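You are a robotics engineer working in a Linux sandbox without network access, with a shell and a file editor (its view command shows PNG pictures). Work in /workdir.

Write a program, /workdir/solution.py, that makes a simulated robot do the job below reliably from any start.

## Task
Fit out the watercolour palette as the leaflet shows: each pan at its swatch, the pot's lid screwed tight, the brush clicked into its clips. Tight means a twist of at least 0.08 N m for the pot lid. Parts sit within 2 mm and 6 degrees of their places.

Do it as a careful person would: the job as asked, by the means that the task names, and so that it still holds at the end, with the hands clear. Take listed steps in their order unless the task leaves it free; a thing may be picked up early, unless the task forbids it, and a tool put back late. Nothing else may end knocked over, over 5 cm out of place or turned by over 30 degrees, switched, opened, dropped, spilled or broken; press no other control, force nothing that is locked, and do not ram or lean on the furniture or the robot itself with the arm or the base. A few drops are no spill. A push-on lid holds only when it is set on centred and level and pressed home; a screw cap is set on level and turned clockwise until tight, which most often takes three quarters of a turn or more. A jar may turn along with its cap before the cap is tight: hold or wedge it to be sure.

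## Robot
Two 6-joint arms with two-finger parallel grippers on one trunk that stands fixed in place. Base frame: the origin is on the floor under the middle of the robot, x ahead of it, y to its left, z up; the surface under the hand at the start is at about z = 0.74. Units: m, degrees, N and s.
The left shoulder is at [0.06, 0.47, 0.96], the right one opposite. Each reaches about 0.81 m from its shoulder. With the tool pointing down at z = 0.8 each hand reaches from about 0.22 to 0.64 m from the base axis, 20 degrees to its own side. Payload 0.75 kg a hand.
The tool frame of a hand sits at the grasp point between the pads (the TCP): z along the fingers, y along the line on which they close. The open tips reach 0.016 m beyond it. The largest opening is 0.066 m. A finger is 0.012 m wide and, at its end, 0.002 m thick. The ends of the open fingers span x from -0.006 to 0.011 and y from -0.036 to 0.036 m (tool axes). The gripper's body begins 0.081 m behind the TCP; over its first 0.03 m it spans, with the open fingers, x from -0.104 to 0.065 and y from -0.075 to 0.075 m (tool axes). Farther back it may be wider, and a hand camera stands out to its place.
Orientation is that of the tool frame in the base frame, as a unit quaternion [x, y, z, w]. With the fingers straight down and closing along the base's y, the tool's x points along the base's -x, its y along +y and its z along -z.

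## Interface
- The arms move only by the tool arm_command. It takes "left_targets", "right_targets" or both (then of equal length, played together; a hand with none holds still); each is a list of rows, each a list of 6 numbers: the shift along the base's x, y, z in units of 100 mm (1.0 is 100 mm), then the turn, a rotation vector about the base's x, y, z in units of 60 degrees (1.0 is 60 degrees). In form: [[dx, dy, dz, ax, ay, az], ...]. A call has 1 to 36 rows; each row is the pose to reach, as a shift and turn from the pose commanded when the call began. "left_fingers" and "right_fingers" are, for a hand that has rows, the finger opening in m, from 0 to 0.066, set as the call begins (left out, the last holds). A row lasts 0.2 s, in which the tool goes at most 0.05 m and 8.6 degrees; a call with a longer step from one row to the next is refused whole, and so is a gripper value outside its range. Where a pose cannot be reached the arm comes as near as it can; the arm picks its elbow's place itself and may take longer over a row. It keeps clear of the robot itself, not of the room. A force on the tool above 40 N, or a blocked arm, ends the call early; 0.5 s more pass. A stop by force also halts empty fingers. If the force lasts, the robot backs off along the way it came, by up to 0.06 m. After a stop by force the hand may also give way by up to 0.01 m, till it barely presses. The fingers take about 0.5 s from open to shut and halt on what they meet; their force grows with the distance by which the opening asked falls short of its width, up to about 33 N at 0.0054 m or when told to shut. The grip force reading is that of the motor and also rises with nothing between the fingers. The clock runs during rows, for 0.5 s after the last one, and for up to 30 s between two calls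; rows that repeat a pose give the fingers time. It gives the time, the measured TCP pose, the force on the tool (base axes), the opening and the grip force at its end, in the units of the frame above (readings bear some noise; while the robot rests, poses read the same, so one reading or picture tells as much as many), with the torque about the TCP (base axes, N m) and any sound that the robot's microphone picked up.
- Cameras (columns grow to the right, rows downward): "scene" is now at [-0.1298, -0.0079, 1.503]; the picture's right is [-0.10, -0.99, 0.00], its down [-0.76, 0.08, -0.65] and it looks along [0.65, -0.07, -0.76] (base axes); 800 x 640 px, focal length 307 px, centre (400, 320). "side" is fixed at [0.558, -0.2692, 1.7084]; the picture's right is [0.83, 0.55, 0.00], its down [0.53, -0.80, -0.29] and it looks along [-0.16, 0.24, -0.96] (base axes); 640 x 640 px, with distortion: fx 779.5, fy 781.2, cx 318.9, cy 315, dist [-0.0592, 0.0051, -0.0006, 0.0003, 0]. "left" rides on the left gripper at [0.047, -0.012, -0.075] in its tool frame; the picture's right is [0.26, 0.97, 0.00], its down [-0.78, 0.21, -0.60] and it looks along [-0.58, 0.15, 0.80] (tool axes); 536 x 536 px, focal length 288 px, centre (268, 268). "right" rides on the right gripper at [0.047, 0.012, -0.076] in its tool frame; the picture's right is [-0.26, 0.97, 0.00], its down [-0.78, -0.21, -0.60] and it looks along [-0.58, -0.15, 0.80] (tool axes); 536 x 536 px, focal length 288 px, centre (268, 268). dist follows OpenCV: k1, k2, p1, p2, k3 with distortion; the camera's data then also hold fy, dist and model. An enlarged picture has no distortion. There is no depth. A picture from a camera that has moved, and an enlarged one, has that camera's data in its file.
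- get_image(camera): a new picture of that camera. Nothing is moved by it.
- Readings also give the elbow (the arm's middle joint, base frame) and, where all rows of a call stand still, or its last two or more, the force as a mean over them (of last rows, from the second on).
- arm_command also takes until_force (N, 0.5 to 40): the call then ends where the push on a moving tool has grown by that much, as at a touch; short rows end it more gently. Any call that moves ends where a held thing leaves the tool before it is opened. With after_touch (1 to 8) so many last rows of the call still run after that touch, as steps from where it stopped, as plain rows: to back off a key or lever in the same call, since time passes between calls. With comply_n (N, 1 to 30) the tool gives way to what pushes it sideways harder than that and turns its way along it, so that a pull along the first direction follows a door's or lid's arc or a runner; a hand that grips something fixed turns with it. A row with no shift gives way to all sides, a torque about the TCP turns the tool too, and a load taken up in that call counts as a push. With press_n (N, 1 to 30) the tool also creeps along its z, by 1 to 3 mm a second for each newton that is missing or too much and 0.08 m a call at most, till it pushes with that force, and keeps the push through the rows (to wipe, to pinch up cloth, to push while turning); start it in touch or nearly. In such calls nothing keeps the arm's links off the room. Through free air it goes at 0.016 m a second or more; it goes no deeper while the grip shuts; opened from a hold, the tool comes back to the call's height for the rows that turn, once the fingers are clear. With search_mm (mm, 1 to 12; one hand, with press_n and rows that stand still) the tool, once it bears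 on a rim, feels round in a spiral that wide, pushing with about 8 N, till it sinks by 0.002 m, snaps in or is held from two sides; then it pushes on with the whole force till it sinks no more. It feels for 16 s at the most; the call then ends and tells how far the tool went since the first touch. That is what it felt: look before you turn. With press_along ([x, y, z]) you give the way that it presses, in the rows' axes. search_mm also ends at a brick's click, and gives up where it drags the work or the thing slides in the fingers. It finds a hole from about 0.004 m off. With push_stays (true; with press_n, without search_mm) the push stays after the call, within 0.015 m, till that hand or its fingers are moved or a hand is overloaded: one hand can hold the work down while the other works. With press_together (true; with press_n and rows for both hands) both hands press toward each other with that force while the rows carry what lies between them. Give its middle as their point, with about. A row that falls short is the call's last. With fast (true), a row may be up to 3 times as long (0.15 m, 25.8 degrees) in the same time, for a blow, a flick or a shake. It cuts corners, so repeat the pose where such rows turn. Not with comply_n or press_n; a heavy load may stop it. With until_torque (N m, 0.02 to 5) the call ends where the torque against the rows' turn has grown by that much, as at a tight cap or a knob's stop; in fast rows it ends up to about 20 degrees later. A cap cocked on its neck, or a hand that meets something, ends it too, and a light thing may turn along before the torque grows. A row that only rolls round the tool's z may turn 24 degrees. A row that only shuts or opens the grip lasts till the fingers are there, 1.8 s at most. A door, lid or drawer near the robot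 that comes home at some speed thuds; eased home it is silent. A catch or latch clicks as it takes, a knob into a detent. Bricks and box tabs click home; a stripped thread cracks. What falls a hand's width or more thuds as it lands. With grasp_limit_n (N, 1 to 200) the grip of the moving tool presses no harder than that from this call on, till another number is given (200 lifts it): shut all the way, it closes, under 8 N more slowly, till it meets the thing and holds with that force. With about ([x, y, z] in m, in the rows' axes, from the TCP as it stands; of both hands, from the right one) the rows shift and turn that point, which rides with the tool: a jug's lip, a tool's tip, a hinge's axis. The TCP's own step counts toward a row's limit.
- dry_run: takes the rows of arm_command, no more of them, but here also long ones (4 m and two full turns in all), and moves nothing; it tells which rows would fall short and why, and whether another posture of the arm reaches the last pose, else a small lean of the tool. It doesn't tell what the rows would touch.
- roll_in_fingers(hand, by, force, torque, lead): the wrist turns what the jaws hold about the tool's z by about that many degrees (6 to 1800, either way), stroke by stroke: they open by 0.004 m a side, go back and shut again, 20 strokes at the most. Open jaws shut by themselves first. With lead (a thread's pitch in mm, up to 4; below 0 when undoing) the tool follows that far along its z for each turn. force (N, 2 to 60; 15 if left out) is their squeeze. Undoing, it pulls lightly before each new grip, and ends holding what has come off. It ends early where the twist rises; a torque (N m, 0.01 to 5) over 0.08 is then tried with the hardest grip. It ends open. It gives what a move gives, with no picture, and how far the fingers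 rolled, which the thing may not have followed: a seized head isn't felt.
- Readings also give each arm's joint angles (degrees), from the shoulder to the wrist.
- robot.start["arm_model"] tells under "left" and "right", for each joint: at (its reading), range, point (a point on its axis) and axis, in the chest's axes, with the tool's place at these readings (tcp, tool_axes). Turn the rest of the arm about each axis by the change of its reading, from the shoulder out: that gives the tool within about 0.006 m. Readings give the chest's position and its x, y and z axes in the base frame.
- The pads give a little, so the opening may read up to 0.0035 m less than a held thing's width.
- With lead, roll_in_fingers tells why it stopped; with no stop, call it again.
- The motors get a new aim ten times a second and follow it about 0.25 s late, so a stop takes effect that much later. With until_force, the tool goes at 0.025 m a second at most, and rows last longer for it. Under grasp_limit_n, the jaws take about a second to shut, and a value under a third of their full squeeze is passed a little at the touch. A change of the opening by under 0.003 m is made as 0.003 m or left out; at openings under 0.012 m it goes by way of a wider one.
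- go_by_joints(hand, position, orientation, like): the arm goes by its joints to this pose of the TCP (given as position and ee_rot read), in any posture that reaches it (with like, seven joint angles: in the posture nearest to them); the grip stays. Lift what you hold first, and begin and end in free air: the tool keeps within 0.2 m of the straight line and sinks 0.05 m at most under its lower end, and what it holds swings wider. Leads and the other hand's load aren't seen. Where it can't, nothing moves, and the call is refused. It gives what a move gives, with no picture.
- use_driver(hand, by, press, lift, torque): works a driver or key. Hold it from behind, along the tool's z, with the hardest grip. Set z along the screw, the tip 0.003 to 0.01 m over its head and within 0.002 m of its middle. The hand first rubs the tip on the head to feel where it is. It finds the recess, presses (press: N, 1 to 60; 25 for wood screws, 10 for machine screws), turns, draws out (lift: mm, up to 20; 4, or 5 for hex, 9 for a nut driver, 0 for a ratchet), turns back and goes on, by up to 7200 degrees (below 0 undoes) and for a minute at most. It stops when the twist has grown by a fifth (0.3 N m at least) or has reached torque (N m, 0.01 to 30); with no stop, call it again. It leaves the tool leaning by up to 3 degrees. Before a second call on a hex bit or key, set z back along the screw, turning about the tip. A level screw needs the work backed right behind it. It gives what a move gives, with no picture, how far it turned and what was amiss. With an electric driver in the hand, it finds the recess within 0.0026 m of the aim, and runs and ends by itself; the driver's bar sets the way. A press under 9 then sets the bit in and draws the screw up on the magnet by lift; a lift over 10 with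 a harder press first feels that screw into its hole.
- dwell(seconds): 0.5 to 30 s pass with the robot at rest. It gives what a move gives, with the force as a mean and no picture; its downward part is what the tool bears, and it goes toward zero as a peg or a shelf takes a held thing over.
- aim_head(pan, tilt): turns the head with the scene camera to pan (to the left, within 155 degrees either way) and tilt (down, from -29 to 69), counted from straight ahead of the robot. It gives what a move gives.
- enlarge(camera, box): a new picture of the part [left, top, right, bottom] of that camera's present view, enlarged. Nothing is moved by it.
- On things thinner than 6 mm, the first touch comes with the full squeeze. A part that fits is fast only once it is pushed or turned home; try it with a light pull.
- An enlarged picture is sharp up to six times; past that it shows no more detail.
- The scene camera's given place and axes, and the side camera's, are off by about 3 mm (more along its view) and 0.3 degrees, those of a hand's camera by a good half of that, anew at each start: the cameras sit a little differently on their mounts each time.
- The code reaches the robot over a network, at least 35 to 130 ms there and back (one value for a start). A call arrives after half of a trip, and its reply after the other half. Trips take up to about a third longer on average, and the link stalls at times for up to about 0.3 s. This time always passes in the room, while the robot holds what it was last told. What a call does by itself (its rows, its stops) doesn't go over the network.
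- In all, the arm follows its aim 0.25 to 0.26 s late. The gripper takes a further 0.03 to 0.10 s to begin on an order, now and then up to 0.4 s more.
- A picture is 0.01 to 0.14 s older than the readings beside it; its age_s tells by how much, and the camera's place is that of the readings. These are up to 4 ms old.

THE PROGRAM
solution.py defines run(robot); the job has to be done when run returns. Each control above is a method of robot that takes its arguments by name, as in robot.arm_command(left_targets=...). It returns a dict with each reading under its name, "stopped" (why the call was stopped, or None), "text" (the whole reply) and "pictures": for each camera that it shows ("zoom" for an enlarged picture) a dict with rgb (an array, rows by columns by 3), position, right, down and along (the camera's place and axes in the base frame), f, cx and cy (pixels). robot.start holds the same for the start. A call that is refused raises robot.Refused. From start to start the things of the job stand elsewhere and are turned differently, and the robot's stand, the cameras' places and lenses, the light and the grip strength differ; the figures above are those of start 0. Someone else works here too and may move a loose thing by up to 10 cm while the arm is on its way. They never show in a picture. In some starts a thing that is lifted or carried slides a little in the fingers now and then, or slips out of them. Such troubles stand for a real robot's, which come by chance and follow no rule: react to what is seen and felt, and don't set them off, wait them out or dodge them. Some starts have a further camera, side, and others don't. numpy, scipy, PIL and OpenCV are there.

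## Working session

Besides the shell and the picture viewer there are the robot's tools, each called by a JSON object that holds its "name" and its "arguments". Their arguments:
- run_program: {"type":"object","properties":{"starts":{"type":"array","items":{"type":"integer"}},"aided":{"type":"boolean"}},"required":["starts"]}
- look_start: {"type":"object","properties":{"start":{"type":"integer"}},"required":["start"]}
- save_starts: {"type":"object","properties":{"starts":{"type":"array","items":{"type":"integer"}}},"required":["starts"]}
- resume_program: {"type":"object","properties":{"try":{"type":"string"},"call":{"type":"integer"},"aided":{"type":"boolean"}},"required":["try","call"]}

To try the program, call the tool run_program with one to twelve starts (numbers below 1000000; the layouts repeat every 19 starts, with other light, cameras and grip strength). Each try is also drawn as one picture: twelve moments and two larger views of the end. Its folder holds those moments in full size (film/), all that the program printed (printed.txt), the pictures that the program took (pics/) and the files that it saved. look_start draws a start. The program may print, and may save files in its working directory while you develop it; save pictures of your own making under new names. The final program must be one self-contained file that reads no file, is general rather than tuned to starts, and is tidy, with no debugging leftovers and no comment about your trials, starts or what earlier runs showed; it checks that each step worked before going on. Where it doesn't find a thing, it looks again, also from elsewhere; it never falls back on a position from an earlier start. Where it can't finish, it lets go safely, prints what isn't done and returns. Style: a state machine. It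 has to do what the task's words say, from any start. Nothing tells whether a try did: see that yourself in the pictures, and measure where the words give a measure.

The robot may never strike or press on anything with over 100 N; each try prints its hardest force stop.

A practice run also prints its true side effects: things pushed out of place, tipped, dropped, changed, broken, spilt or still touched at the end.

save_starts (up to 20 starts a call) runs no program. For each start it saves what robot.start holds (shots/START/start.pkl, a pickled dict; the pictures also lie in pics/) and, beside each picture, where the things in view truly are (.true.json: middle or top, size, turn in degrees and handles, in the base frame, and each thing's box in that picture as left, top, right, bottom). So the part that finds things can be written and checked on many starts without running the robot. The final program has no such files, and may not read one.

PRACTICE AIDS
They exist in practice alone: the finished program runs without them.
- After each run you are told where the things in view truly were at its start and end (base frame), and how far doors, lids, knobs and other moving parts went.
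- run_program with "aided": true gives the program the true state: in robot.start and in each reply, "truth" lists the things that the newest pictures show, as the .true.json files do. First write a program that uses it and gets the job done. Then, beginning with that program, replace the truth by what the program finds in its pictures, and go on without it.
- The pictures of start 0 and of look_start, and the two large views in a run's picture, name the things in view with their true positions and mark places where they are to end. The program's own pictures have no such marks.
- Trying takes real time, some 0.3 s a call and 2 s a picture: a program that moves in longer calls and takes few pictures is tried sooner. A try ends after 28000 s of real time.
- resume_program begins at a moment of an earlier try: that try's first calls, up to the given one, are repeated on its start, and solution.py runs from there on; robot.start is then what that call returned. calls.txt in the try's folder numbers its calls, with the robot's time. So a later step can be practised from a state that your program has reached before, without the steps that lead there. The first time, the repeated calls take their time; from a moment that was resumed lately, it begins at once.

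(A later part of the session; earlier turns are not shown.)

```bash
cd /workdir; cat src/50_plan.py; sed -n 1,260p src/60_job.py
```

```text
# ---------------------------------------------------------------- planning

HOVER = 0.035
TAKING_ROOM, LEAVING_ROOM = 0.009, 0.006


class Hold:
    """One way for an arm to hold a part. A positive lean brings the hand camera over the part.

    grip is the tool's pose in the part's frame.
    """

    def __init__(self, arm, shape, lean, crosswise):
        self.arm, self.shape, self.crosswise = arm, shape, crosswise
        tool = turn(Z, (shape.heading + 90 * crosswise) * DEG) @ DOWN @ turn(Y, lean * DEG)
        lowest = apply(tool, Fingers.finger(1, 0))[:, 2].min()
        contact = apply(tool, [0 if shape is LID else Fingers.pad, 0, Fingers.tip - 3 * MM])
        self.grip = shift(shape.hold_x - contact[0], -contact[1], -shape.depth - lowest) @ tool
        self.width = shape.size[0 if crosswise else 1]
        self.name = (arm.hand, lean, crosswise)
        self.cost = (lean / (30 if lean > 0 else 20)) ** 2

    def cost_at(self, bench, pose, room=TAKING_ROOM):
        """The cost of using this hold on a part at that pose."""
        tool = pose @ self.grip
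        strain = self.arm.strain(tool) + self.arm.strain(shift(z=HOVER) @ tool)
        return strain + bench.crowding(tool, self.width + room) if strain < np.inf else strain

    def best_at(self, bench, pose, room=TAKING_ROOM):
        """The least cost among the variants of a pose, and the variant that gives it."""
        variants = self.shape.variants
        costs = [self.cost_at(bench, pose @ variant, room) + tilt_of(variant) / (15 * DEG) for variant in variants]
        return min(costs), variants[np.argmin(costs)]


class Route:
    """Take the part, turned by one variant, and bring it to its seat, turned by another, or to a spot."""

    def __init__(self, cost, hold, taken, seated=None, spot=None):
        self.cost, self.hold, self.taken, self.seated, self.spot = cost, hold, taken, seated, spot


class Planner:
    """The routes for one part. kept is the hold that an arm already has on it; holds that failed cost more."""

    def __init__(self, bench, arms, part, kept):
        self.bench, self.shape = bench, part.shape
        bench.map_heights(but=part)
        holds = [Hold(arm, part.shape, lean, crosswise) for arm in arms for lean in part.shape.leans
                 for crosswise in range(1 + (part.shape is PAN))]
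        for hold in holds:
            hold.cost += 0.7 * part.failed.count(hold.name)
        if kept:
            self.takes = {kept: (0.0, None)}
        else:
            self.takes = {hold: hold.best_at(bench, resting(part.pose)) for hold in holds}
        self.seats = {hold: hold.best_at(bench, bench.seat(part), LEAVING_ROOM)
                      for hold in holds + [kept] if hold and not hold.crosswise}

    def direct(self):
        return [Route(hold.cost + cost + self.seats[hold][0], hold, taken, self.seats[hold][1])
                for hold, (cost, taken) in self.takes.items() if hold in self.seats]

    def relayed(self):
        """Routes by way of a spot on the table, for where no one hold suits both ends."""
        firsts, seconds = (sorted(ends, key=lambda hold: hold.cost + ends[hold][0])[:3]
                           for ends in (self.takes, self.seats))
        yaws = np.arange(0, 360 / self.shape.symmetry, 30) * DEG if self.shape.symmetry else [0]
        routes = []
        for spot, yaw in itertools.product(self.free_spots({firsts[0].arm, seconds[0].arm}), yaws):
            pose = spot @ turn(Z, yaw)
            onward = min(hold.cost + hold.best_at(self.bench, pose)[0] + self.seats[hold][0] for hold in seconds)
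            for hold in firsts:
                cost, variant = hold.best_at(self.bench, pose)
                cost += 4 + min(onward, 1000) + hold.cost + self.takes[hold][0]
                routes.append(Route(cost, hold, self.takes[hold][1], spot=pose @ variant))
        return routes

    def rolled(self, pose):
        """Routes that tip an overturned pan onto its next face, or else lay it where that is easy."""
        routes = []
        spots = {arm: self.free_spots([arm]) for arm in {hold.arm for hold in self.takes}}
        for hold, taken in itertools.product(self.takes, self.shape.variants):
            taking = hold.cost + hold.cost_at(self.bench, resting(pose) @ taken)
            ends = itertools.product(spots[hold.arm] if taking < np.inf else [], (1, -1), (0, *self.shape.rolls))
            for spot, side, roll in ends:
                x, y, _ = side * (spot[:3, 3] - hold.arm.shoulder)
                end = turn(Z, np.arctan2(-x, y)) @ turn(Y, roll * DEG) @ taken
                end = shift(*spot[:2, 3], TABLE - apply(end, self.shape.body)[:, 2].min()) @ end
                routes.append(Route(taking + hold.cost_at(self.bench, end) + 12 * (roll == 0), hold, taken, spot=end))
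        return routes

    def free_spots(self, arms):
        """Some free places on the table that these arms reach easily."""
        def awkwardness(spot):
            reach = max(abs(norm(spot[:2, 3] - arm.shoulder[:2]) - 0.4) for arm in arms)
            return reach + 2 * max(0, 0.29 - spot[0, 3])

        radius = norm(self.shape.size[:2]) / 2 / MM
        footprint = np.vstack([prism(ring(r), 11, 11) for r in np.linspace(1, radius, 4)])
        spots = [shift(x, y, self.shape.levels[-1]) for x in np.arange(0.25, 0.56, 0.02)
                 for y in np.arange(-0.32, 0.33, 0.02) if not self.bench.overlap(footprint + [x, y, TABLE], 2)]
        return sorted(spots, key=awkwardness)[:12]


def views(bench, arm, point, back):
    """Poses from which the arm's camera sees a point on the table, the easiest first.

    The farther back from the point the hand stands, the nearer to the fingers the point shows.
    """
    costs = []
    for heading, lean in itertools.product(range(0, 360, 30), (0, 15, -15, -30)):
        tool = flat(*point, heading * DEG) @ DOWN @ turn(Y, lean * DEG) @ shift(back, 0, -0.17)
        cost = arm.strain(tool) + (lean / 30) ** 2 + 30 * max(0, 0.2 - (tool @ arm.mount)[0, 3])
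        if cost < np.inf:
            costs.append((cost + bench.crowding(tool, WIDE_OPEN), len(costs), tool))
    return [tool for _, _, tool in sorted(costs)]


# ---------------------------------------------------------------- the job

STROKE, STEP, THREAD = 320 * DEG, 40 * DEG, 540 * DEG
TIGHT = 0.10
PATIENCE = 10


class State(enum.Enum):
    SURVEY = enum.auto()
    CALIBRATE = enum.auto()
    CHOOSE = enum.auto()
    SEARCH = enum.auto()
    PLAN = enum.auto()
    PICK = enum.auto()
    SET_DOWN = enum.auto()
    INSERT = enum.auto()
    PUT_ON = enum.auto()
    TIGHTEN = enum.auto()
    LAY = enum.auto()
    CLIP = enum.auto()
    CHECK = enum.auto()
    INSPECT = enum.auto()
    RECOVER = enum.auto()
    FINISH = enum.auto()
    END = enum.auto()


class Job:
    """The state machine. Each state is the method of its name, and returns the next state."""

    def __init__(self, robot):
        self.link = Link(robot)
        self.arms = [Arm(self.link, hand) for hand in ("left", "right")]
        self.bench = Bench()
        self.uncalibrated = list(self.arms)
        self.part = self.route = None
        self.troubles = self.troubles_in_hand = self.relays = self.inspections = 0
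        self.twists = []

    def run(self):
        state = State.SURVEY
        while state is not State.END:
            try:
                state = getattr(self, state.name.lower())()
            except (Trouble, self.link.robot.Refused) as trouble:
                print(f"{state.name.lower()}: {trouble}")
                self.troubles += 1
                if state is State.FINISH:
                    state = State.END
                else:
                    state = State.RECOVER if self.troubles < PATIENCE + 3 else State.FINISH
        undone = [part.name for part in self.bench.waiting]
        print("Not done: " + ", ".join(undone) if undone else "The palette is fitted out.")

    @property
    def holding(self):
        return any(arm.held for arm in self.arms)

    @property
    def snapped(self):
        return "snap" in self.link.sounds

    # moving about

    def travel(self, arm, goal):
        """Up, across and down, as low as the things in the way allow."""
        start = arm.pose
        points = np.vstack(Fingers.hull(round(arm.gap, 3)))
        if arm.held:
            points = np.vstack([points, apply(arm.in_hand, arm.held.shape.body)])
        for height in [*np.arange(min(start[2, 3], goal[2, 3]), 0.93, 0.008), 0.93]:
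            first, last = (shift(z=max(0, height - pose[2, 3])) @ pose for pose in (start, goal))
            way = arm.sweep(first, last, 0.01)
            if self.bench.heights and not any(self.bench.overlap(apply(pose, points), 2) for pose in way):
                break
        arm.go(first, first, last, last, goal)

    def park(self, arm):
        rest = flat(0.28, 0.9 * arm.shoulder[1], 0.96, 0) @ DOWN
        if norm(arm.pose[:3, 3] - rest[:3, 3]) > 0.03:
            self.travel(arm, rest)
        if not arm.aim_known:
            arm.renew_aim()

    def take_turn(self, arm):
        for other in self.arms:
            if other is not arm:
                self.park(other)

    def let_go(self, arm):
        arm.ease_off()
        arm.held.pose = arm.pose @ arm.in_hand
        arm.held = None
        arm.set_fingers(arm.gap + LEAVING_ROOM + MM)
        arm.go(shift(z=HOVER) @ arm.pose)

    # looking

    def head_shot(self):
        """The table as the head camera sees it, in two enlarged halves; finds the palette in it."""
        for arm in self.arms:
            self.park(arm)
        self.link.call("aim_head", pan=-4 + 6 * (self.troubles % 3 - 1) * (self.troubles > 1), tilt=55)
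        whole = Shot(self.link.picture("scene"))
        pixels = whole.project(prism(box(240, 480, 460, -40), 740, 760))
        size = np.array(whole.hidden.shape[::-1])
        unit = int(np.ceil(min((np.ptp(pixels, axis=0) / [10, 4]).max(), size[0] // 10)))
        half = np.array([5, 2]) * unit
        left, top = np.clip((pixels.min(0) + pixels.max(0)) / 2 - half, 0, size - 2 * half)
        halves = [self.link.picture("scene", (x, top, x + 5 * unit, top + 4 * unit)) for x in (left, left + 5 * unit)]
        shot = Shot(dict(halves[0], rgb=np.hstack([half["rgb"] for half in halves])))
        shot.hide(BASE_PLATE)
        fits = search(shot, PALETTE, (0.44, -0.06, PALETTE_TOP), (0.25, 0.4), 3)
        if not fits:
            raise Trouble("the palette is not in sight")
        self.bench.palette = flat(*fits[0].pose[:2, 3], PALETTE_TOP, yaw_of(fits[0].pose))
        return shot

    def find_palette(self, arm, shot):
        """The palette in a hand camera's picture, while the pose of that camera is still in doubt."""
        fits = []
        for camera in arm.likely_cameras(12):
            match = matches(shot.taken_from(camera), PALETTE, self.bench.palette[:3, 3], (0.22, 0.22), 1)[0]
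            rough = Fit(shot, PALETTE, shot.pose @ inv(camera) @ match, spread(30, 20, 6, 6), (12, 9, 6, 4))
            fit = Fit(shot, PALETTE, rough.pose, spread(10, 10, 3, 3), (8, 5, 3, 2, 1.5))
            if fit.support > 0.8 and fit.seen > 0.2:
                fits.append(fit)
                if fit.support > 0.9:
                    break
        if not fits:
            raise Trouble(f"the {arm.hand} camera does not show the palette")
        return max(fits, key=lambda fit: fit.support)

    def see_seat(self, arm, shot):
        """The part's seat by a hand camera's picture of the palette, which also refines the calibration."""
        bench = self.bench
        pans = bench.pans if self.part is bench.brush else []
        bench.hide_placed(shot, but=pans)
        model = FilledPalette([pan.seat for pan in pans]) if pans else PALETTE
        starts = [bench.palette @ shift(x * MM, y * MM) for x, y in [(0, 0), *ring(5, 6)]]
        fit = best_fit(shot, model, bench.palette, spread(5, 3, 1.5, 2), starts)
        if fit.support < (0.65 if pans else 0.7) or fit.seen < 0.03:
            raise Trouble("the palette is not where it was")
        bench.hide_placed(shot)
        note("swatch", *[f"{bench.misfits(shot, fit.pose, p)[k]:.0f}" for k, p in enumerate(PALETTE.swatches)], f"{fit.support:.2f} {fit.seen:.2f}", untwist(inv(bench.palette) @ fit.pose) * [1e3, 1e3, 1e3, 57, 57, 57])
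        if sum(bench.misfits(shot, fit.pose, points)[k] > 8 for k, points in enumerate(PALETTE.swatches)) > 1:
            raise Trouble("the swatches are not where they were")
        seen = arm.learn(fit, bench.palette, spread(3, 0.1, 0.05, 1))
        bench.palette = flat(*seen[:2, 3], PALETTE_TOP, yaw_of(seen))
        return seen @ self.part.seat

    def see_part(self, arm):
        """Measure the loose part anew from close by."""
        shot, part, shape, bench = arm.shoot(), self.part, self.part.shape, self.bench
        bench.hide_placed(shot, but=bench.lower_than(part.pose))
        starts = [shift(x * MM, y * MM) @ part.pose for x, y in [(0, 0), *ring(4, 6)]]
        fit = best_fit(shot, shape, part.pose, spread(5, 1.5, 0.7, 5 if shape.symmetry else 0.1), starts)
        fit = leaning(shot, shape, fit)
        fits = [fit] if fit.support > 0.7 and looks_right(shot, shape, fit.pose) else []
        if not fits or shape is BRUSH and fit.support < 0.93:
            fits += bench.lying(shot, shape, part.pose[:2, 3], (0.11, 0.11) if shape is BRUSH else (0.03, 0.03), 3)
        if not fits:
            part.pose = None
            raise Trouble(f"the {part.name} is not where it was")
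        pose = max(fits, key=lambda fit: fit.score).pose
        note("part", part.name, [f"{fit.support:.2f}" for fit in fits], pose[:3, 3] / MM, f"tilt {tilt_of(pose) / DEG:.0f}", bench.misfits(shot, pose).round() if shape is PAN else "")
        turned = wrapped(yaw_of(pose) - yaw_of(part.pose))
        period = 2 * np.pi / shape.symmetry if shape.symmetry else 1e-6
        return pose @ turn(Z, -period * round(turned / period))

    def see_in_hand(self, arm):
        """Measure the held part against the fingers; gives the picture, with the part masked."""
        part, shot = arm.held, arm.shoot()
        if arm.gap < self.route.hold.width - 0.005:
            raise Trouble(f"the {part.name} has slipped out of the fingers")
        to_part = np.kron(np.eye(2), arm.in_hand[:3, :3].T)
        loose = 0.3 if part.shape is BRUSH else 1
        slip = np.diag(np.r_[np.array([2, 0.5, 1.5 * loose]) * MM, np.array([0.7, 3 * loose, 0.7]) * DEG] ** 2)
        guess, doubt = arm.pose @ arm.in_hand, to_part @ slip @ to_part.T
        starts = [arm.pose @ shift(x * MM, 0, z * MM) @ arm.in_hand for x, z in [(0, 0), *ring(3, 6)]]
        fit = best_fit(shot, part.shape, guess, doubt, starts)
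        if fit.support < 0.75:
            starts = [arm.pose @ shift(x * MM, 0, z * MM) @ turn(Y, pitch * DEG) @ arm.in_hand
                      for x, z in [(0, 0), *ring(4, 6), *ring(8, 10)] for pitch in (0, -10, 10)]
            slid = best_fit(shot, part.shape, guess, 9 * doubt, starts)
            fit = slid if slid.score > fit.score + 0.1 else fit
        note("in hand", part.name, f"{fit.support:.2f} {fit.seen:.2f}", untwist(inv(arm.pose) @ fit.pose @ inv(arm.in_hand)) * [1e3, 1e3, 1e3, 57, 57, 57])
        if fit.support < 0.5:
            raise Trouble(f"the {part.name} is not seen in the hand")
        arm.in_hand = inv(arm.pose) @ fit.pose
        shot.hide(apply(fit.pose, part.shape.body), 4)
        return shot

    def see_neck(self, arm):
        """The lid's seat by a picture of the held lid and the pot."""
        bench, shot = self.bench, self.see_in_hand(arm)
        guess = bench.seat(bench.pot)
        starts = [guess @ shift(x * MM, y * MM) for x, y in [(0, 0), *ring(3, 6)]]
        fit = best_fit(shot, POT, guess, spread(3, 0.7, 0.3, 0.1), starts)
        note("neck", f"{fit.support:.2f} {fit.seen:.2f}", untwist(inv(guess) @ fit.pose) * [1e3, 1e3, 1e3, 57, 57, 57])
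        if fit.support < 0.7:
            raise Trouble("the pot is not where it was")
        bench.palette = shift(*(fit.pose - guess)[:2, 3]) @ bench.palette
        return bench.seat(bench.lid)

    def confirm_seat(self, arm):
        """Measure the part just let go against the palette, in one picture."""
        part, shot = self.part, arm.shoot()
        self.bench.hide_placed(shot, but=self.bench.lower_than(part.pose))
        doubt = spread(3, 4, 8, 4 if part.shape.symmetry else 0.1) if part.shape is not BRUSH else spread(3, 1, 1, 2)
        starts = [part.pose] + [part.pose @ shift(x * MM, y * MM, 3 * MM) for x, y in ring(2, 4)]
        fit = best_fit(shot, part.shape, part.pose, doubt, starts)
        shot.hide(apply(fit.pose, part.shape.body), 4)
        relative = inv(arm.pose) @ fit.pose
        seat = self.see_seat(arm, shot)
        part.pose = arm.pose @ relative
        off = inv(seat) @ part.pose
        tilt = np.arcsin(abs(off[2, 0])) if part.shape is BRUSH else tilt_of(off)
        note("check", part.name, f"{fit.support:.2f}", off[:3, 3] / MM, f"{tilt / DEG:.1f}")
        sideways, height = part.shape.leeway
        if fit.support < 0.7 or norm(off[:2, 3]) > sideways or abs(off[2, 3]) > height or tilt > 3 * DEG:
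            raise Trouble(f"the {part.name} does not sit in its place")

    # aiming

    def seating(self, arm, seat):
        """The tool's pose that has the held part on this seat."""
        return seat @ self.route.seated @ inv(arm.in_hand)

    def aim_at_seat(self, arm):
        return self.seating(arm, self.see_seat(arm, self.see_in_hand(arm)))

    def go_over_seat(self, arm):
        self.travel(arm, shift(z=0.02) @ self.seating(arm, self.bench.seat(self.part)))

    def lower_brush(self, arm):
        """Lower the held brush until it touches; tells whether that was at its seat."""
        arm.go(shift(z=9 * MM) @ self.aim_at_seat(arm))
        goal = self.aim_at_seat(arm)
        arm.settle(shift(z=7 * MM) @ goal, MM, 2 * MM)
        arm.feel_down(shift(z=-4 * MM) @ goal)
        note("touch", untwist(inv(goal @ arm.in_hand) @ arm.pose @ arm.in_hand) * [1e3, 1e3, 1e3, 57, 57, 57], arm.force, self.link.sounds)
        return self.snapped or norm((arm.pose - goal)[:2, 3]) < 1.5 * MM

    def towards_shoulder(self, arm):
        """The level direction to the arm's shoulder, in the frame of the part on its seat."""
        way = apply(inv(self.bench.seat(self.part) @ self.route.seated), arm.shoulder) * [1, 1, 0]
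        return way / norm(way)

    def wound_back(self, arm, tool):
        """The turn of the lid under this tool pose that leaves the wrist a whole stroke."""
        return turn(Z, arm.solve(tool)[5] + STROKE / 2)

    # states

    def survey(self):
        """Find the palette, the loose parts and what else stands about."""
        bench, shot = self.bench, self.head_shot()
        bench.swatches = bench.swatches or [shot.colour(bench.palette, points) for points in PALETTE.swatches]
        bench.forget_gone(shot)
```

```bash
cd /workdir; sed -n 260,560p src/60_job.py; cat dev/x11.py; cat dev/debug.py; cat dev/only.py
```

```text
        bench.forget_gone(shot)
        if not self.holding:
            bench.register(shot, bench.MIDDLE, (0.26, 0.48))
            bench.map_clutter(shot)
        bench.map_heights()
        return State.CALIBRATE if self.uncalibrated else State.CHOOSE

    def calibrate(self):
        """Look at the palette from two sides, to learn how far an arm's joints are from their readings."""
        bench, arm = self.bench, self.uncalibrated[0]
        self.take_turn(arm)
        poses = views(bench, arm, bench.palette[:3, 3], 0.05)
        poses[1:] = [pose for pose in poses if pose[:2, 1] @ poses[0][:2, 1] < 0.2][:1]
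        for pose in poses:
            self.travel(arm, pose)
            shot = arm.shoot()
            fit = self.find_palette(arm, shot)
            note("calibrate", arm.hand, f"{fit.support:.2f} {fit.seen:.2f}", untwist(inv(bench.palette) @ fit.pose) * [1e3, 1e3, 1e3, 57, 57, 57])
            arm.learn(fit, bench.palette, spread(0.3, 0.1, 0.05, 0.1))
        self.uncalibrated.pop(0)
        return State.CALIBRATE if self.uncalibrated else State.CHOOSE

    def choose(self):
        """The next part in order, unless a later one first has to be taken off the palette."""
        bench = self.bench
        bench.brush.placed = self.snapped
        if self.holding:
            return State.PLAN
        if not bench.waiting:
            return State.INSPECT
        if self.troubles >= PATIENCE:
            return State.FINISH
        part = next(filter(bench.astray, bench.waiting[1:]), bench.waiting[0])
        if part is not self.part:
            self.part, self.route, self.relays = part, None, 0
        return State.SEARCH if part.pose is None else State.PLAN

    def search(self):
        """Look round with the hand cameras, first along the strip that the robot's base hides."""
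        bench, part = self.bench, self.part
        bench.map_heights()
        across = np.arange(0.3, -0.45, -0.1)[::1 if part.shape is PAN else -1]
        for x, y in itertools.product((0.22, 0.33, 0.44, 0.55), across):
            arm = self.arms[int(y < -0.05)]
            poses = views(bench, arm, (x, y, TABLE), 0.01)
            if poses:
                self.take_turn(arm)
                self.travel(arm, poses[self.troubles % len(poses)])
                arm.set_fingers(WIDE_OPEN)
                shot = arm.shoot()
                bench.hide_placed(shot)
                bench.register(shot, (x, y), (0.13, 0.15))
            if part.pose is not None:
                return State.PLAN
        raise Trouble(f"the {part.name} is nowhere to be seen")

    def plan(self):
        """Choose the arm, the hold and the route. A held part that keeps giving trouble is laid down."""
        part, bench = self.part, self.bench
        planner = Planner(bench, self.arms, part, self.route.hold if self.holding else None)
        troublesome = self.holding and (self.troubles_in_hand > 1 or self.troubles >= PATIENCE)
        if part.shape in OVERTURNED and not self.holding:
            routes = planner.rolled(part.pose) if self.relays < PATIENCE else []
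        elif troublesome or part.shape in OVERTURNED or part is not bench.waiting[0]:
            routes = planner.relayed()
        else:
            routes = planner.direct()
            if self.relays < 3 and part is not bench.brush and all(route.cost > 4 for route in routes):
                routes += planner.relayed()
        routes = [route for route in routes if route.cost < np.inf]
        if not routes:
            raise Trouble(f"there is no way to bring the {part.name} to its place")
        self.route = min(routes, key=lambda route: route.cost)
        return self.onward() if self.holding else State.PICK

    def onward(self):
        """The state that follows once the part is in the hand."""
        arm = self.route.hold.arm
        if self.part is self.bench.lid and self.bench.on_neck(arm.pose @ arm.in_hand):
            return State.TIGHTEN
        if self.route.spot is not None:
            return State.SET_DOWN
        return {LID: State.PUT_ON, BRUSH: State.LAY}.get(self.part.shape, State.INSERT)

    def pick(self):
        """Come down on the part in two steps, measuring it before each, and grip it."""
        part, hold = self.part, self.route.hold
        arm, tool = hold.arm, self.route.taken @ hold.grip
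        self.take_turn(arm)
        arm.set_fingers(hold.width + TAKING_ROOM)
        self.travel(arm, resting(part.pose) @ shift(z=HOVER) @ tool)
        for height, closeness in ((part.shape.depth + 5 * MM, 3 * MM), (0, 1.2 * MM)):
            planned, part.pose = part.pose, self.see_part(arm)
            moved = untwist(inv(planned) @ part.pose)
            if norm(moved[:3]) > 0.015 or norm(moved[3:]) > 15 * DEG:
                raise Trouble(f"the {part.name} lies otherwise than it seemed to")
            arm.settle(resting(part.pose) @ shift(z=height) @ tool, 1.8 * MM, closeness)
        arm.set_fingers(0, grasp_limit_n=part.shape.squeeze)
        if not -0.005 < arm.gap - hold.width < 0.002:
            raise Trouble(f"the {part.name} is not between the fingers")
        arm.held, arm.in_hand = part, inv(arm.pose) @ part.pose @ self.route.taken
        arm.in_hand[1, 3] = 0
        part.pose, part.tried, self.troubles_in_hand = None, True, 0
        return self.onward()

    def set_down(self):
        """Put the part on a free spot of the table; a pan that tips over there has to be found anew."""
        arm, part = self.route.hold.arm, self.part
        goal = self.route.spot @ inv(arm.in_hand)
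        self.travel(arm, shift(z=10 * MM) @ goal)
        arm.feel_down(shift(z=-5 * MM) @ goal)
        self.let_go(arm)
        self.relays += 1
        if part.shape in OVERTURNED:
            part.pose = None
            return State.SURVEY
        part.pose = flat(*part.pose[:2, 3], self.route.spot[2, 3], yaw_of(part.pose))
        return State.CHOOSE

    def insert(self):
        """Dip one corner of the part into its recess, slide it to the walls there, and level it."""
        arm, shape = self.route.hold.arm, self.part.shape
        self.go_over_seat(arm)
        side = np.copysign(1, self.towards_shoulder(arm)[:2])
        corner = np.r_[side * shape.size[:2] / (2 if shape.symmetry else 2.83), -shape.size[2]]
        tilt = np.cross(Z, np.r_[1.25 * MM / corner[:2], 0])

        def tool(inward, height, share=1.0):
            return arm.tipped(goal, corner, share * tilt, np.r_[side * (shape.play - inward * MM), height * MM])

        goal = self.aim_at_seat(arm)
        for _ in range(2):
            arm.go(tool(2.5, 16), tool(2.5, 9))
            arm.settle(tool(2.5, 9), 1.5 * MM, 2 * MM)
            goal = self.aim_at_seat(arm)
            arm.settle(tool(2.5, 8.5), MM, 2 * MM)
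            arm.go(tool(2.5, 5), tool(2.5, 2), tool(2.5, 2), tool(0.5, 2), tool(-1.5, 2), tool(-1.5, 1),
                   tool(-1.2, -1, 0.6), tool(-0.6, -2.5, 0.3), tool(0, -3.5, 0), tool(0.3, -3.5, 0), pressing=True)
            note("inserted", untwist(inv(goal @ arm.in_hand) @ arm.pose @ arm.in_hand) * [1e3, 1e3, 1e3, 57, 57, 57], arm.force)
            if (arm.pose - goal)[2, 3] < 3.3 * MM:
                break
        self.let_go(arm)
        return State.CHECK

    def put_on(self):
        """Measure the pot from beside the lid; hook one side of the lid over its neck, and level it."""
        arm, lid, bench = self.route.hold.arm, self.part, self.bench
        self.route.seated = self.wound_back(arm, bench.seat(lid) @ inv(arm.in_hand))
        self.travel(arm, shift(z=0.02) @ self.seating(arm, bench.seat(lid)) @ shift(x=-0.036))
        goal = self.seating(arm, self.see_neck(arm))
        if tilt_of(goal @ DOWN) > 5 * DEG:
            raise Trouble("the lid has tipped in the fingers")
        near = self.towards_shoulder(arm)

        def tool(outward, height, share=1.0):
            return arm.tipped(goal, (18.5 * near - 13 * Z) * MM, share * 16 * DEG * np.cross(Z, near),
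                              (outward * near + height * Z) * MM)

        def log(what): c = (18.5 * near - 13 * Z) * MM; c = (apply(inv(goal @ arm.in_hand) @ arm.pose @ arm.in_hand, c) - c) / MM; note("lid", what, f"{c @ near:.1f} {c @ np.cross(Z, near):.1f} {c[2]:.1f}", arm.force)  # note(
        arm.go(tool(4, 17), tool(4, 12), tool(4, 12))
        arm.settle(tool(4, 11), 1.5 * MM, 2 * MM)
        arm.feel_down(tool(4, 6.7))
        log("dipped")  # note(
        arm.go(tool(1, 5.6), tool(-2, 5.4), tool(-3, 5.3), pressing=True)
        log("pulled")  # note(
        arm.go(tool(-3, 5, 0.75), tool(-3, 4.6, 0.5), tool(-2.5, 4.2, 0.25), tool(-2, 3.8, 0), pressing=True)
        log("level")  # note(
        arm.feel_down(goal)
        log("down")  # note(
        self.see_in_hand(arm)
        if not bench.on_neck(arm.pose @ arm.in_hand):
            raise Trouble("the lid is not on the pot's neck")
        self.twists = []
        return State.TIGHTEN

    def tighten(self):
        """One stroke of the wrist. The lid is pressed down, so that the pot turns along only once it is tight."""
        lid, hold, bench = self.part, self.route.hold, self.bench
        arm, start, tight = hold.arm, levelled(hold.arm.pose @ hold.arm.in_hand), False
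        for angle in np.arange(STEP, STROKE / 2 - arm.joints[5] + 5 * DEG, STEP):
            run_down = len(self.twists) - THREAD // STEP
            goal = arm.at_own_height(start @ turn(Z, -angle) @ inv(arm.in_hand))
            if angle > STEP and arm.strain(goal) == np.inf:
                break
            arm.go(goal, pressing=True, push=np.clip(12 + run_down, 14, 18) if run_down >= 0 else 10)
            self.twists.append(arm.torque)
            note(f"turn {angle / DEG:.0f}", apply(inv(self.bench.seat(lid)), (arm.pose @ arm.in_hand)[:3, 3]) / MM, f"{arm.torque:.2f}", arm.force)
            running = np.clip(np.median(self.twists[:8]), 0, 0.08)
            tight = run_down >= 2 and np.median(self.twists[-3:]) > running + TIGHT
            if tight or bench.off_seat(lid, arm.pose @ arm.in_hand)[1] < -4 * MM:
                break
        self.let_go(arm)
        lid.pose = flat(*lid.pose[:2, 3], max(lid.pose[2, 3], bench.seat(lid)[2, 3]), yaw_of(lid.pose))
        if tight:
            inward = (bench.palette - lid.pose)[:2, 3]
            arm.go(flat(*lid.pose[:2, 3], bench.seat(lid)[2, 3] + HOVER, np.arctan2(inward[1], inward[0])) @ hold.grip)
            return State.CHECK
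        if len(self.twists) * STEP > 3 * THREAD:
            raise Trouble("the lid does not get tight")
        self.route.taken = self.wound_back(arm, lid.pose @ hold.grip)
        return State.PICK

    def lay(self):
        """Lay the brush in its clips. Once it has snapped in, it is not lifted again."""
        arm = self.route.hold.arm
        if not self.snapped:
            self.go_over_seat(arm)
        for _ in range(6):
            if self.snapped or self.lower_brush(arm):
                self.let_go(arm)
                return self.tick_off() if self.snapped else State.CLIP
            arm.go(shift(z=9 * MM) @ arm.pose)
        raise Trouble("the brush does not come to lie in its clips")

    def clip(self):
        """Press on the handle with the shut fingertips until the brush is heard to snap in."""
        arm = self.route.hold.arm
        arm.set_fingers(WIDE_OPEN)
        self.confirm_seat(arm)
        arm.set_fingers(0)
        tool = self.bench.seat(self.part) @ self.route.seated @ self.route.hold.grip
        top = apply(self.part.pose, [BRUSH.hold_x, 0, 0]) + BRUSH.size[2] / 2 * Z
        tool = shift(*top - apply(tool, [Fingers.pad, 0, Fingers.tip])) @ tool
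        arm.go(shift(z=12 * MM) @ tool)
        arm.settle(shift(z=7 * MM) @ tool, MM, 2 * MM)
        arm.feel_down(shift(z=-4 * MM) @ tool)
        for push in range(9, 28, 3):
            note("press", push, untwist(inv(tool) @ arm.pose) * [1e3, 1e3, 1e3, 57, 57, 57], arm.force, self.link.sounds)
            if self.snapped or arm.force > 32 or (tool - arm.pose)[2, 3] > 5 * MM:
                break
            arm.go(arm.pose, pressing=True, push=push)
        arm.ease_off()
        arm.go(shift(z=HOVER) @ arm.pose)
        if not self.snapped:
            raise Trouble("the brush does not snap in")
        return self.tick_off()

    def check(self):
        self.confirm_seat(self.route.hold.arm)
        return self.tick_off()

    def tick_off(self):
        self.part.placed, self.part.pose, self.troubles = True, None, 0
        return State.CHOOSE

    def inspect(self):
        """With the hands clear, see that the parts are still in their places. The lid stands for the pot."""
        bench, shot = self.bench, self.head_shot()
        bench.lid.placed = bench.at_seat(shot, bench.lid) is not None
        shot.hide(np.vstack([apply(bench.seat(part), part.shape.body) for part in (bench.pot, bench.lid)]))
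        for part in bench.parts:
            if part not in (bench.pot, bench.lid, bench.brush):
                part.placed = bench.at_seat(shot, part) is not None
        note("inspect", *[f"{Fit(shot, part.shape, bench.seat(part), spread(2, 1, 0.5, 2), (5, 3, 2, 1.5)).support:.2f}" for part in bench.parts], [part.name for part in bench.parts if not part.placed])
        self.inspections += 1
        return State.FINISH if self.inspections > 2 or not bench.waiting else State.SURVEY

    def recover(self):
        """Free the hands, keeping hold of a part that can be lifted, and look at everything anew."""
        for arm in self.arms:
            if arm.held and arm.gap < self.route.hold.width - 0.005:
                arm.held = None
            elif arm.held is self.bench.lid and self.bench.on_neck(arm.pose @ arm.in_hand, 7 * MM):
                self.let_go(arm)
            elif arm.held is self.bench.brush and self.snapped:
                self.let_go(arm)
            elif not arm.held and arm.pose[2, 3] < 0.82:
                arm.ease_off()
                arm.set_fingers(arm.gap + LEAVING_ROOM)
            if arm.pose[2, 3] < 0.82:
                arm.go(shift(z=HOVER) @ arm.pose)
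        self.troubles_in_hand += self.holding
        if self.route:
            self.part.failed.append(self.route.hold.name)
        return State.SURVEY

    def finish(self):
        """Lower what is still held until it rests, and take both hands clear."""
        for arm in self.arms:
            if arm.held:
                floor = shift(z=TABLE - apply(arm.pose @ arm.in_hand, arm.held.shape.body)[:, 2].min()) @ arm.pose
                arm.feel_down(floor)
                self.let_go(arm)
            self.park(arm)
        return State.END


def run(robot):
    Job(robot).run()

# practice: let some parts fall on the way, to test the recovery
_travel = Job.travel
def travel(self, arm, goal):
    if "rng" not in CUR:
        rng = CUR["rng"] = np.random.default_rng(int(abs(self.link.robot.start["left_position"][0] * 1e4) + abs(self.link.robot.start["right_wrist_force"][1] * 1e3) + self.link.robot.start["pictures"]["scene"]["rgb"].sum() % 1000))
        CUR["drop"] = {f"pan {k}" for k in rng.choice(np.arange(2, 9), 2, replace=False)} | set(rng.choice(["mixing dish", "pot", "lid", "brush"], 2, replace=False))
    if not (arm.held and arm.held.name in CUR["drop"] and CUR["state"] in ("insert", "put_on", "lay")):
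        return _travel(self, arm, goal)
    CUR["drop"].discard(arm.held.name)
    go = arm.go
    def cut(first, _, last, *rest):
        way = arm.sweep(first, last, 0.004)
        near = [k for k, p in enumerate(way) if (abs(apply(inv(self.bench.palette), (p @ arm.in_hand)[:3, 3])[:2]) < [0.135, 0.125]).all()] or [len(way) // 2]
        k = near[0] + int(CUR["rng"].random() ** 1.7 * (len(near) - 1))
        go(first, first, way[k])
    arm.go = cut
    _travel(self, arm, goal)
    del arm.go
    note("DROP", arm.held.name, apply(inv(self.bench.palette), (arm.pose @ arm.in_hand)[:3, 3]) / MM)
    arm.set_fingers(0.066)
    arm.go(shift(z=0.03) @ arm.pose)
    arm.set_fingers(0)
    raise Trouble(f"dropped {arm.held.name}")
Job.travel = travel


# ======== practice only ========
import pickle, traceback, sys, time
np.set_printoptions(precision=2, suppress=True, linewidth=200)
LOG = dict(calls=[], fits=[], notes=[])
CUR = {}
_call = Link.call
def _dcall(self, name, **a):
    r = _call(self, name, **a)
    job = CUR.get("job")
    e = dict(n=len(LOG["calls"]) + 1, name=name, args=a, state=CUR.get("state"), fn=[f.name for f in traceback.extract_stack()[-7:-1]],
             res={k: v for k, v in r.items() if k != "pictures"})
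    if job:
        e["arms"] = {m.hand: dict(pose=m.pose, wish=m.true_pose(m.wish, m.errors), q=m.joints, qw=m.wish, aim=m.aim, bias=m.bias.copy(), load=m.load, errors=m.errors, in_hand=m.in_hand, held=m.held and m.held.name) for m in job.arms}
    LOG["calls"].append(e)
    return r
Link.call = _dcall
_best = best_fit
def best_fit(shot, shape, guess, *a, **k):
    f = _best(shot, shape, guess, *a, **k)
    LOG["fits"].append(dict(n=len(LOG["calls"]), shape=type(shape).__name__, cam=shot.pose, pose=f.pose, guess=guess, support=f.support, seen=f.seen,
                            hidden=np.packbits(shot.hidden), fn=traceback.extract_stack()[-2].name, info=f.info, cov=a[0]))
    return f
def note(*a):
    LOG["notes"].append(f"[{len(LOG['calls'])}] " + " ".join(str(x) for x in a))
_print = print
def print(*a):
    note(*a); _print(f"[{len(LOG['calls'])}]", *a)
def _wrap(name):
    f = getattr(Job, name)
    def g(self):
        CUR["state"] = name; CUR["job"] = self
        r = f(self)
        if name == "plan":
            p = self.route
            note("plan", self.part.name, p.hold.arm.hand, f"lean {np.degrees(np.arcsin(p.hold.grip[2, 0])):.0f} x{p.hold.crosswise} cost {p.cost:.1f}", self.part.pose[:3, 3] * 1000 if self.part.pose is not None else None, "relay" if p.spot is not None else "")
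        if name == "survey":
            note("survey missing", [p.name for p in self.bench.parts if p.pose is None and not p.placed])
        return r
    setattr(Job, name, g)
for _s in State:
    if hasattr(Job, _s.name.lower()): _wrap(_s.name.lower())
_run = run
def run(robot):
    try:
        _run(robot)
    except Exception:
        _print(traceback.format_exc()[-900:])
    finally:
        pickle.dump(LOG, open("log.pkl", "wb")); open("notes.txt", "w").write("\n".join(LOG["notes"]) + "\n")
def only(*names):
    _init = Job.__init__
    def init(self, robot):
        _init(self, robot)
        if not any("pan" in n for n in names): self.uncalibrated = self.arms[1:]
    Job.__init__ = init
    _choose = Job.choose
    def choose(self):
        every = self.bench.parts; self.bench.parts = [p for p in every if p.name in names]
        try: return _choose(self)
        finally: self.bench.parts = every
    Job.choose = choose
    Job.inspect = lambda self: State.FINISH
```

```bash
cd /workdir/dev; cat ed.py; cat t56.py; cat t58.py; cat n.sh; ls /workdir/runs | tail -30; du -sh /workdir/runs; df -h /workdir | tail -1
```

```text
def sub(path, old, new):
    path = '/workdir/src/' + path + ('' if path.endswith('.py') else '.py')
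    s = open(path).read()
    assert s.count(old) == 1, (path, old, s.count(old))
    open(path, 'w').write(s.replace(old, new))
def between(path, a, b, new):
    path = '/workdir/src/' + path + ('' if path.endswith('.py') else '.py')
    s = open(path).read()
    i = s.index(a); j = s.index(b, i)
    open(path, 'w').write(s[:i] + new + s[j:])
from core import *
for s in range(19):
    b=true_bench(s);b.map_heights();link=Link(FakeRobot(s));arms=[Arm(link,h) for h in('left','right')];o=[]
    for arm in arms:
        poses=views(b,arm,b.palette[:3,3],.05);poses[1:]=[p for p in poses if p[:2,1]@poses[0][:2,1]<.2][:1]
        o.append([f"{arm.strain(p):.1f}" for p in poses])
    c=[]
    for p in b.parts:
        pl=Planner(b,arms,p,None);r=min(x.cost for x in pl.direct())
        c.append(f"{r:.1f}");p.placed=True
    print(s,o,' '.join(c))
from t35 import *
import re
ims=[]
for s in (40,20,34,41,46,23,35,26):
    r=f'/workdir/runs/033_start{s}';n,one=head_shots(r);L=pickle.load(open(r+'/log.pkl','rb'))
    en=[e['n'] for e in L['calls'] if e['name']=='enlarge'][1::2]
    for l in L['notes']:
        m=re.match(r'\[(\d+)\] DROP (pan.*?) \[',l)
        if not m: continue
        c=int(m.group(1));k=next(i for i,x in enumerate(en) if x>c);sh=one(k)
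        b=Bench();b.palette=levelled(search(sh,PALETTE,(0.44,-0.06,PALETTE_TOP),(.25,.4),3)[0].pose);b.map_clutter(one(0));t=time.time()
        found=[(f,shape) for shape in OVERTURNED for f in b.lying(sh,shape,b.MIDDLE,(.26,.48),20)];found.sort(key=lambda p:-p[0].score)
        print(s,m.group(2),round(time.time()-t),[("side" if x is PAN_ON_SIDE else "back",f"{f.support:.2f}/{f.seen:.2f}",(f.pose[:3,3]*1e3).round().tolist(),round(tilt_of(f.pose)/DEG)) for f,x in found[:4]])
        if found: ims.append(draw(sh,[(found[0][1],found[0][0].pose)],3,150))
ims+=[ims[0]*0]*(-len(ims)%5)
cv2.imwrite('/workdir/v/a.png',np.vstack([np.hstack(ims[i:i+5]) for i in range(0,len(ims),5)]))
#!/bin/sh
# n.sh RUN pattern
for r in /workdir/runs/$1*; do echo "== $(basename $r)"; grep -E "$2" $r/notes.txt | sed 's/  */ /g' | cut -c1-${3:-130}; done
031_start35
031_start40
031_start41
031_start43
031_start44
031_start46
031_start48
031_start49
032_start26
032_start40
033_start20
033_start23
033_start26
033_start34
033_start35
033_start40
033_start41
033_start46
034_start100
034_start101
034_start102
034_start103
034_start104
034_start105
034_start106
034_start107
034_start108
034_start109
034_start110
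034_start111
4.3G	/workdir/runs
/dev/vda        252G  6.1G   76G   8% /
```

```bash
cd /workdir; diff -r src_bak_034 src | head -220; cat dev/show.py
```

```text
diff -r src_bak_034/10_shapes.py src/10_shapes.py
123a124
>     rivals is how many places in a picture are worth a closer look when it is sought.
125c126
<     heading, hold_x, squeeze = 0, 0.0, 15
---
>     heading, hold_x, squeeze, rivals = 0, 0.0, 15, 4
147a149,171
> class OverturnedPan(Shape):
>     """A pan on its paint, or on its side with the paint towards x. rolls about y tip it onto the next face."""
>     symmetry, rivals = 2, 20
>     leans = (0, 20, -20, 30, -30, 38, -38, 44)
> 
>     def __init__(self, width, height, rolls):
>         self.size, self.depth, self.rolls = np.array([width, 36, height]) * MM, (height / 2 + 3) * MM, rolls
>         self.levels = [TABLE + height * MM]
>         self.corners = box(width / 2 - 0.14, 17.86)
>         self.body, self.face = prism(self.corners, -height, 0), patch(width / 2 - 2, 14)
>         self.top = Outline(1.5).loop(self.corners, 0, 1)
> 
>     def edges(self, eye, coarse):
>         outline = Outline(2, eye).loop(self.corners, 0, 1, FAR).loop(self.corners, 0, 0, NEAR)
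>         outline.spacing = 6
>         outline.loop(self.corners, -self.size[2] / MM, 0, (0.15, 1))
>         if self is PAN_ON_SIDE and eye[0] > 0.15 * norm(eye):
>             paint = np.c_[np.full(4, 6.75), box(16.47, 10.45, 0, -12)]
>             for start, end in zip(paint, np.roll(paint, -1, 0)):
>                 outline.line(start, end, -1)
>         return outline.arrays()
> 
> 
257a282
> OVERTURNED = PAN_ON_SIDE, PAN_ON_PAINT = OverturnedPan(13.5, 24, (-60,)), OverturnedPan(24, 13.5, (-76, 76))
diff -r src_bak_034/20_vision.py src/20_vision.py
198a199,200
>     if shape in OVERTURNED:
>         return face.min() > 0.5 * white and np.ptp(face) < 0.22 * white
205a208
>     guesses += [guess @ turn(Z, np.pi) for guess in guesses if shape is PAN_ON_SIDE]
diff -r src_bak_034/40_bench.py src/40_bench.py
27c27,28
<         self.clutter = self.heights = None
---
>         self.clutter = np.full(np.add(self.cells(self.MIDDLE + self.HALF), 1), TABLE, np.float32)
>         self.heights = None
46a48,50
>     def on_leaflet(self, pose):
>         return self.clutter[self.cells(pose[:3, 3])] > TABLE + 0.03
> 
77c81
<                 if not self.on_palette(fit.pose)]
---
>                 if not self.on_palette(fit.pose) and not self.on_leaflet(fit.pose)]
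102a107
>                 part.shape = PAN if part in self.pans else part.shape
105a111,118
>         self.match_pans(shot, centre, half)
>         for part in self.waiting:
>             if part.pose is None:
>                 shapes = [part.shape] if part not in self.pans else OVERTURNED if part.tried else []
>                 self.find(shot, part, shapes, centre, half)
> 
>     def match_pans(self, shot, centre, half):
>         """Give each missing pan the one in the picture that has its swatch's colour."""
107,118c120,133
<         if pans:
<             fits = self.lying(shot, PAN, centre, half, len(pans) + 6)
<             misfits = np.array([self.misfits(shot, fit.pose) for fit in fits]).reshape(-1, 8)
<             misfits = misfits[:, [pan.swatch for pan in pans]]
<             for row, column in zip(*linear_sum_assignment(np.minimum(misfits, 10))):
<                 if misfits[row, column] < 5:
<                     pans[column].pose = fits[row].pose
<         for part in self.parts[len(self.pans):]:
<             fits = self.lying(shot, part.shape, centre, half, 4) if self.where(part) is None else []
<             if fits:
<                 part.pose = fits[0].pose
<                 shot.hide(apply(part.pose, part.shape.body))
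---
>         fits = self.lying(shot, PAN, centre, half, len(pans) + 6) if pans else []
>         misfits = np.array([self.misfits(shot, fit.pose) for fit in fits]).reshape(-1, 8)
>         misfits = misfits[:, [pan.swatch for pan in pans]]
>         for row, column in zip(*linear_sum_assignment(np.minimum(misfits, 10))):
>             if misfits[row, column] < 5:
>                 pans[column].pose = fits[row].pose
> 
>     def find(self, shot, part, shapes, centre, half):
>         """Take the best fit of any of these shapes for the part."""
>         found = [(fit, shape) for shape in shapes for fit in self.lying(shot, shape, centre, half, shape.rivals)]
>         if found:
>             fit, part.shape = max(found, key=lambda pair: pair[0].score)
>             part.pose = fit.pose
>             shot.hide(apply(part.pose, part.shape.body))
diff -r src_bak_034/50_plan.py src/50_plan.py
22a23,28
>     def cost_at(self, bench, pose, room=TAKING_ROOM):
>         """The cost of using this hold on a part at that pose."""
>         tool = pose @ self.grip
>         strain = self.arm.strain(tool) + self.arm.strain(shift(z=HOVER) @ tool)
>         return strain + bench.crowding(tool, self.width + room) if strain < np.inf else strain
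> 
24,30c30,33
<         """The cost of using this hold on a part at that pose, and the variant of the pose that gives it."""
<         costs = []
<         for variant in self.shape.variants:
<             tool = pose @ variant @ self.grip
<             cost = self.arm.strain(tool) + self.arm.strain(shift(z=HOVER) @ tool) + tilt_of(variant) / (15 * DEG)
<             costs.append(cost + bench.crowding(tool, self.width + room) if cost < np.inf else cost)
<         return min(costs), self.shape.variants[np.argmin(costs)]
---
>         """The least cost among the variants of a pose, and the variant that gives it."""
>         variants = self.shape.variants
>         costs = [self.cost_at(bench, pose @ variant, room) + tilt_of(variant) / (15 * DEG) for variant in variants]
>         return min(costs), variants[np.argmin(costs)]
73a77,90
>         return routes
> 
>     def rolled(self, pose):
>         """Routes that tip an overturned pan onto its next face, or else lay it where that is easy."""
>         routes = []
>         spots = {arm: self.free_spots([arm]) for arm in {hold.arm for hold in self.takes}}
>         for hold, taken in itertools.product(self.takes, self.shape.variants):
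>             taking = hold.cost + hold.cost_at(self.bench, resting(pose) @ taken)
>             ends = itertools.product(spots[hold.arm] if taking < np.inf else [], (1, -1), (0, *self.shape.rolls))
>             for spot, side, roll in ends:
>                 x, y, _ = side * (spot[:3, 3] - hold.arm.shoulder)
>                 end = turn(Z, np.arctan2(-x, y)) @ turn(Y, roll * DEG) @ taken
>                 end = shift(*spot[:2, 3], TABLE - apply(end, self.shape.body)[:, 2].min()) @ end
>                 routes.append(Route(taking + hold.cost_at(self.bench, end) + 12 * (roll == 0), hold, taken, spot=end))
diff -r src_bak_034/60_job.py src/60_job.py
4c4
< TIGHT = 0.11
---
> TIGHT = 0.10
318c318,319
<         planner = Planner(self.bench, self.arms, self.part, self.route.hold if self.holding else None)
---
>         part, bench = self.part, self.bench
>         planner = Planner(bench, self.arms, part, self.route.hold if self.holding else None)
320,323c321,328
<         lay_down = troublesome or self.part is not self.bench.waiting[0]
<         routes = [] if lay_down else planner.direct()
<         if lay_down or self.relays < 3 and self.part is not self.bench.brush and all(r.cost > 4 for r in routes):
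<             routes += planner.relayed()
---
>         if part.shape in OVERTURNED and not self.holding:
>             routes = planner.rolled(part.pose) if self.relays < PATIENCE else []
>         elif troublesome or part.shape in OVERTURNED or part is not bench.waiting[0]:
>             routes = planner.relayed()
>         else:
>             routes = planner.direct()
>             if self.relays < 3 and part is not bench.brush and all(route.cost > 4 for route in routes):
>                 routes += planner.relayed()
326c331
<             raise Trouble(f"the {self.part.name} or its place is out of reach")
---
>             raise Trouble(f"there is no way to bring the {part.name} to its place")
361c366,367
<         arm = self.route.hold.arm
---
>         """Put the part on a free spot of the table; a pan that tips over there has to be found anew."""
>         arm, part = self.route.hold.arm, self.part
366d371
<         self.part.pose = flat(*self.part.pose[:2, 3], self.route.spot[2, 3], yaw_of(self.part.pose))
367a373,376
>         if part.shape in OVERTURNED:
>             part.pose = None
>             return State.SURVEY
>         part.pose = flat(*part.pose[:2, 3], self.route.spot[2, 3], yaw_of(part.pose))
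435c444
<             arm.go(goal, pressing=True, push=14 if run_down >= 0 else 10)
---
>             arm.go(goal, pressing=True, push=np.clip(12 + run_down, 14, 18) if run_down >= 0 else 10)
438c447,448
<             tight = run_down >= 2 and np.median(self.twists[-3:]) > TIGHT
---
>             running = np.clip(np.median(self.twists[:8]), 0, 0.08)
>             tight = run_down >= 2 and np.median(self.twists[-3:]) > running + TIGHT
# show.py RUN from to [scale crop cols] : overlay fits ;  show.py RUN -c from to : calls
from core import *
r=glob.glob(f'/workdir/runs/{sys.argv[1]}*')[0];L=pickle.load(open(r+'/log.pkl','rb'))
if sys.argv[2]=='-c':
    for e in L['calls'][int(sys.argv[3])-1:int(sys.argv[4])]:
        h='left' if 'left_targets' in e['args'] or e['args'].get('camera')=='left' or e['args'].get('hand')=='left' else 'right';a=e['arms'][h];R=e['res']
        if e['name']=='get_image':
            print(e['n'],'pic',h[0],*[f"{f['shape']} {f['support']:.2f}/{f['seen']:.2f} d{untwist(inv(f['guess'])@f['pose'])*[1e3,1e3,1e3,57,57,57]}" for f in L['fits'] if f['n']==e['n']]);continue
        off=a['pose'][:3,3]-a['wish'][:3,3]
        print(e['n'],e['state'],'/'.join(x for x in e['fn'][-4:] if x not in('command','follow','g',e['state'],'run')),h[0],len(e['args'].get(h+'_targets',[])),a['pose'][:3,3]*1e3,'off',(off*1e3).round(1),f"{norm(rotvec(a['pose']@inv(a['wish'])))/DEG:.1f}d",'F',np.round(R.get(h+'_wrist_force',0)),'gap',R.get(h+'_finger_gap'),R.get('stopped') or '')
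    sys.exit()
a,b=int(sys.argv[2]),int(sys.argv[3]);sc=float(sys.argv[4]) if len(sys.argv)>4 else .75;cols=int(sys.argv[5]) if len(sys.argv)>5 else 4
SH=dict(FilledPalette=FilledPalette([p.seat for p in Bench().pans]),Palette=PALETTE,Pan=PAN,Dish=DISH,Pot=POT,Lid=LID,Brush=BRUSH);ims=[]
for n,f in hand_pics(r,L).items():
    if not a<=n<=b: continue
    F=[x for x in L['fits'] if x['n']==n and x['shape'] in SH];sh=Shot(load(f),F[0]['cam'] if F else None)
    i=draw(sh,[(SH[x['shape']],x['pose']) for x in F],sc,mask=False)
    cv2.putText(i,f"{n} "+' '.join(f"{x['support']:.2f}" for x in F),(4,i.shape[0]-8),0,.55,(0,255,255),2);ims.append(i)
cols=min(cols,len(ims));ims+=[ims[0]*0]*(-len(ims)%cols)
cv2.imwrite('/workdir/v/a.png',np.vstack([np.hstack(ims[i:i+cols]) for i in range(0,len(ims),cols)]))
```

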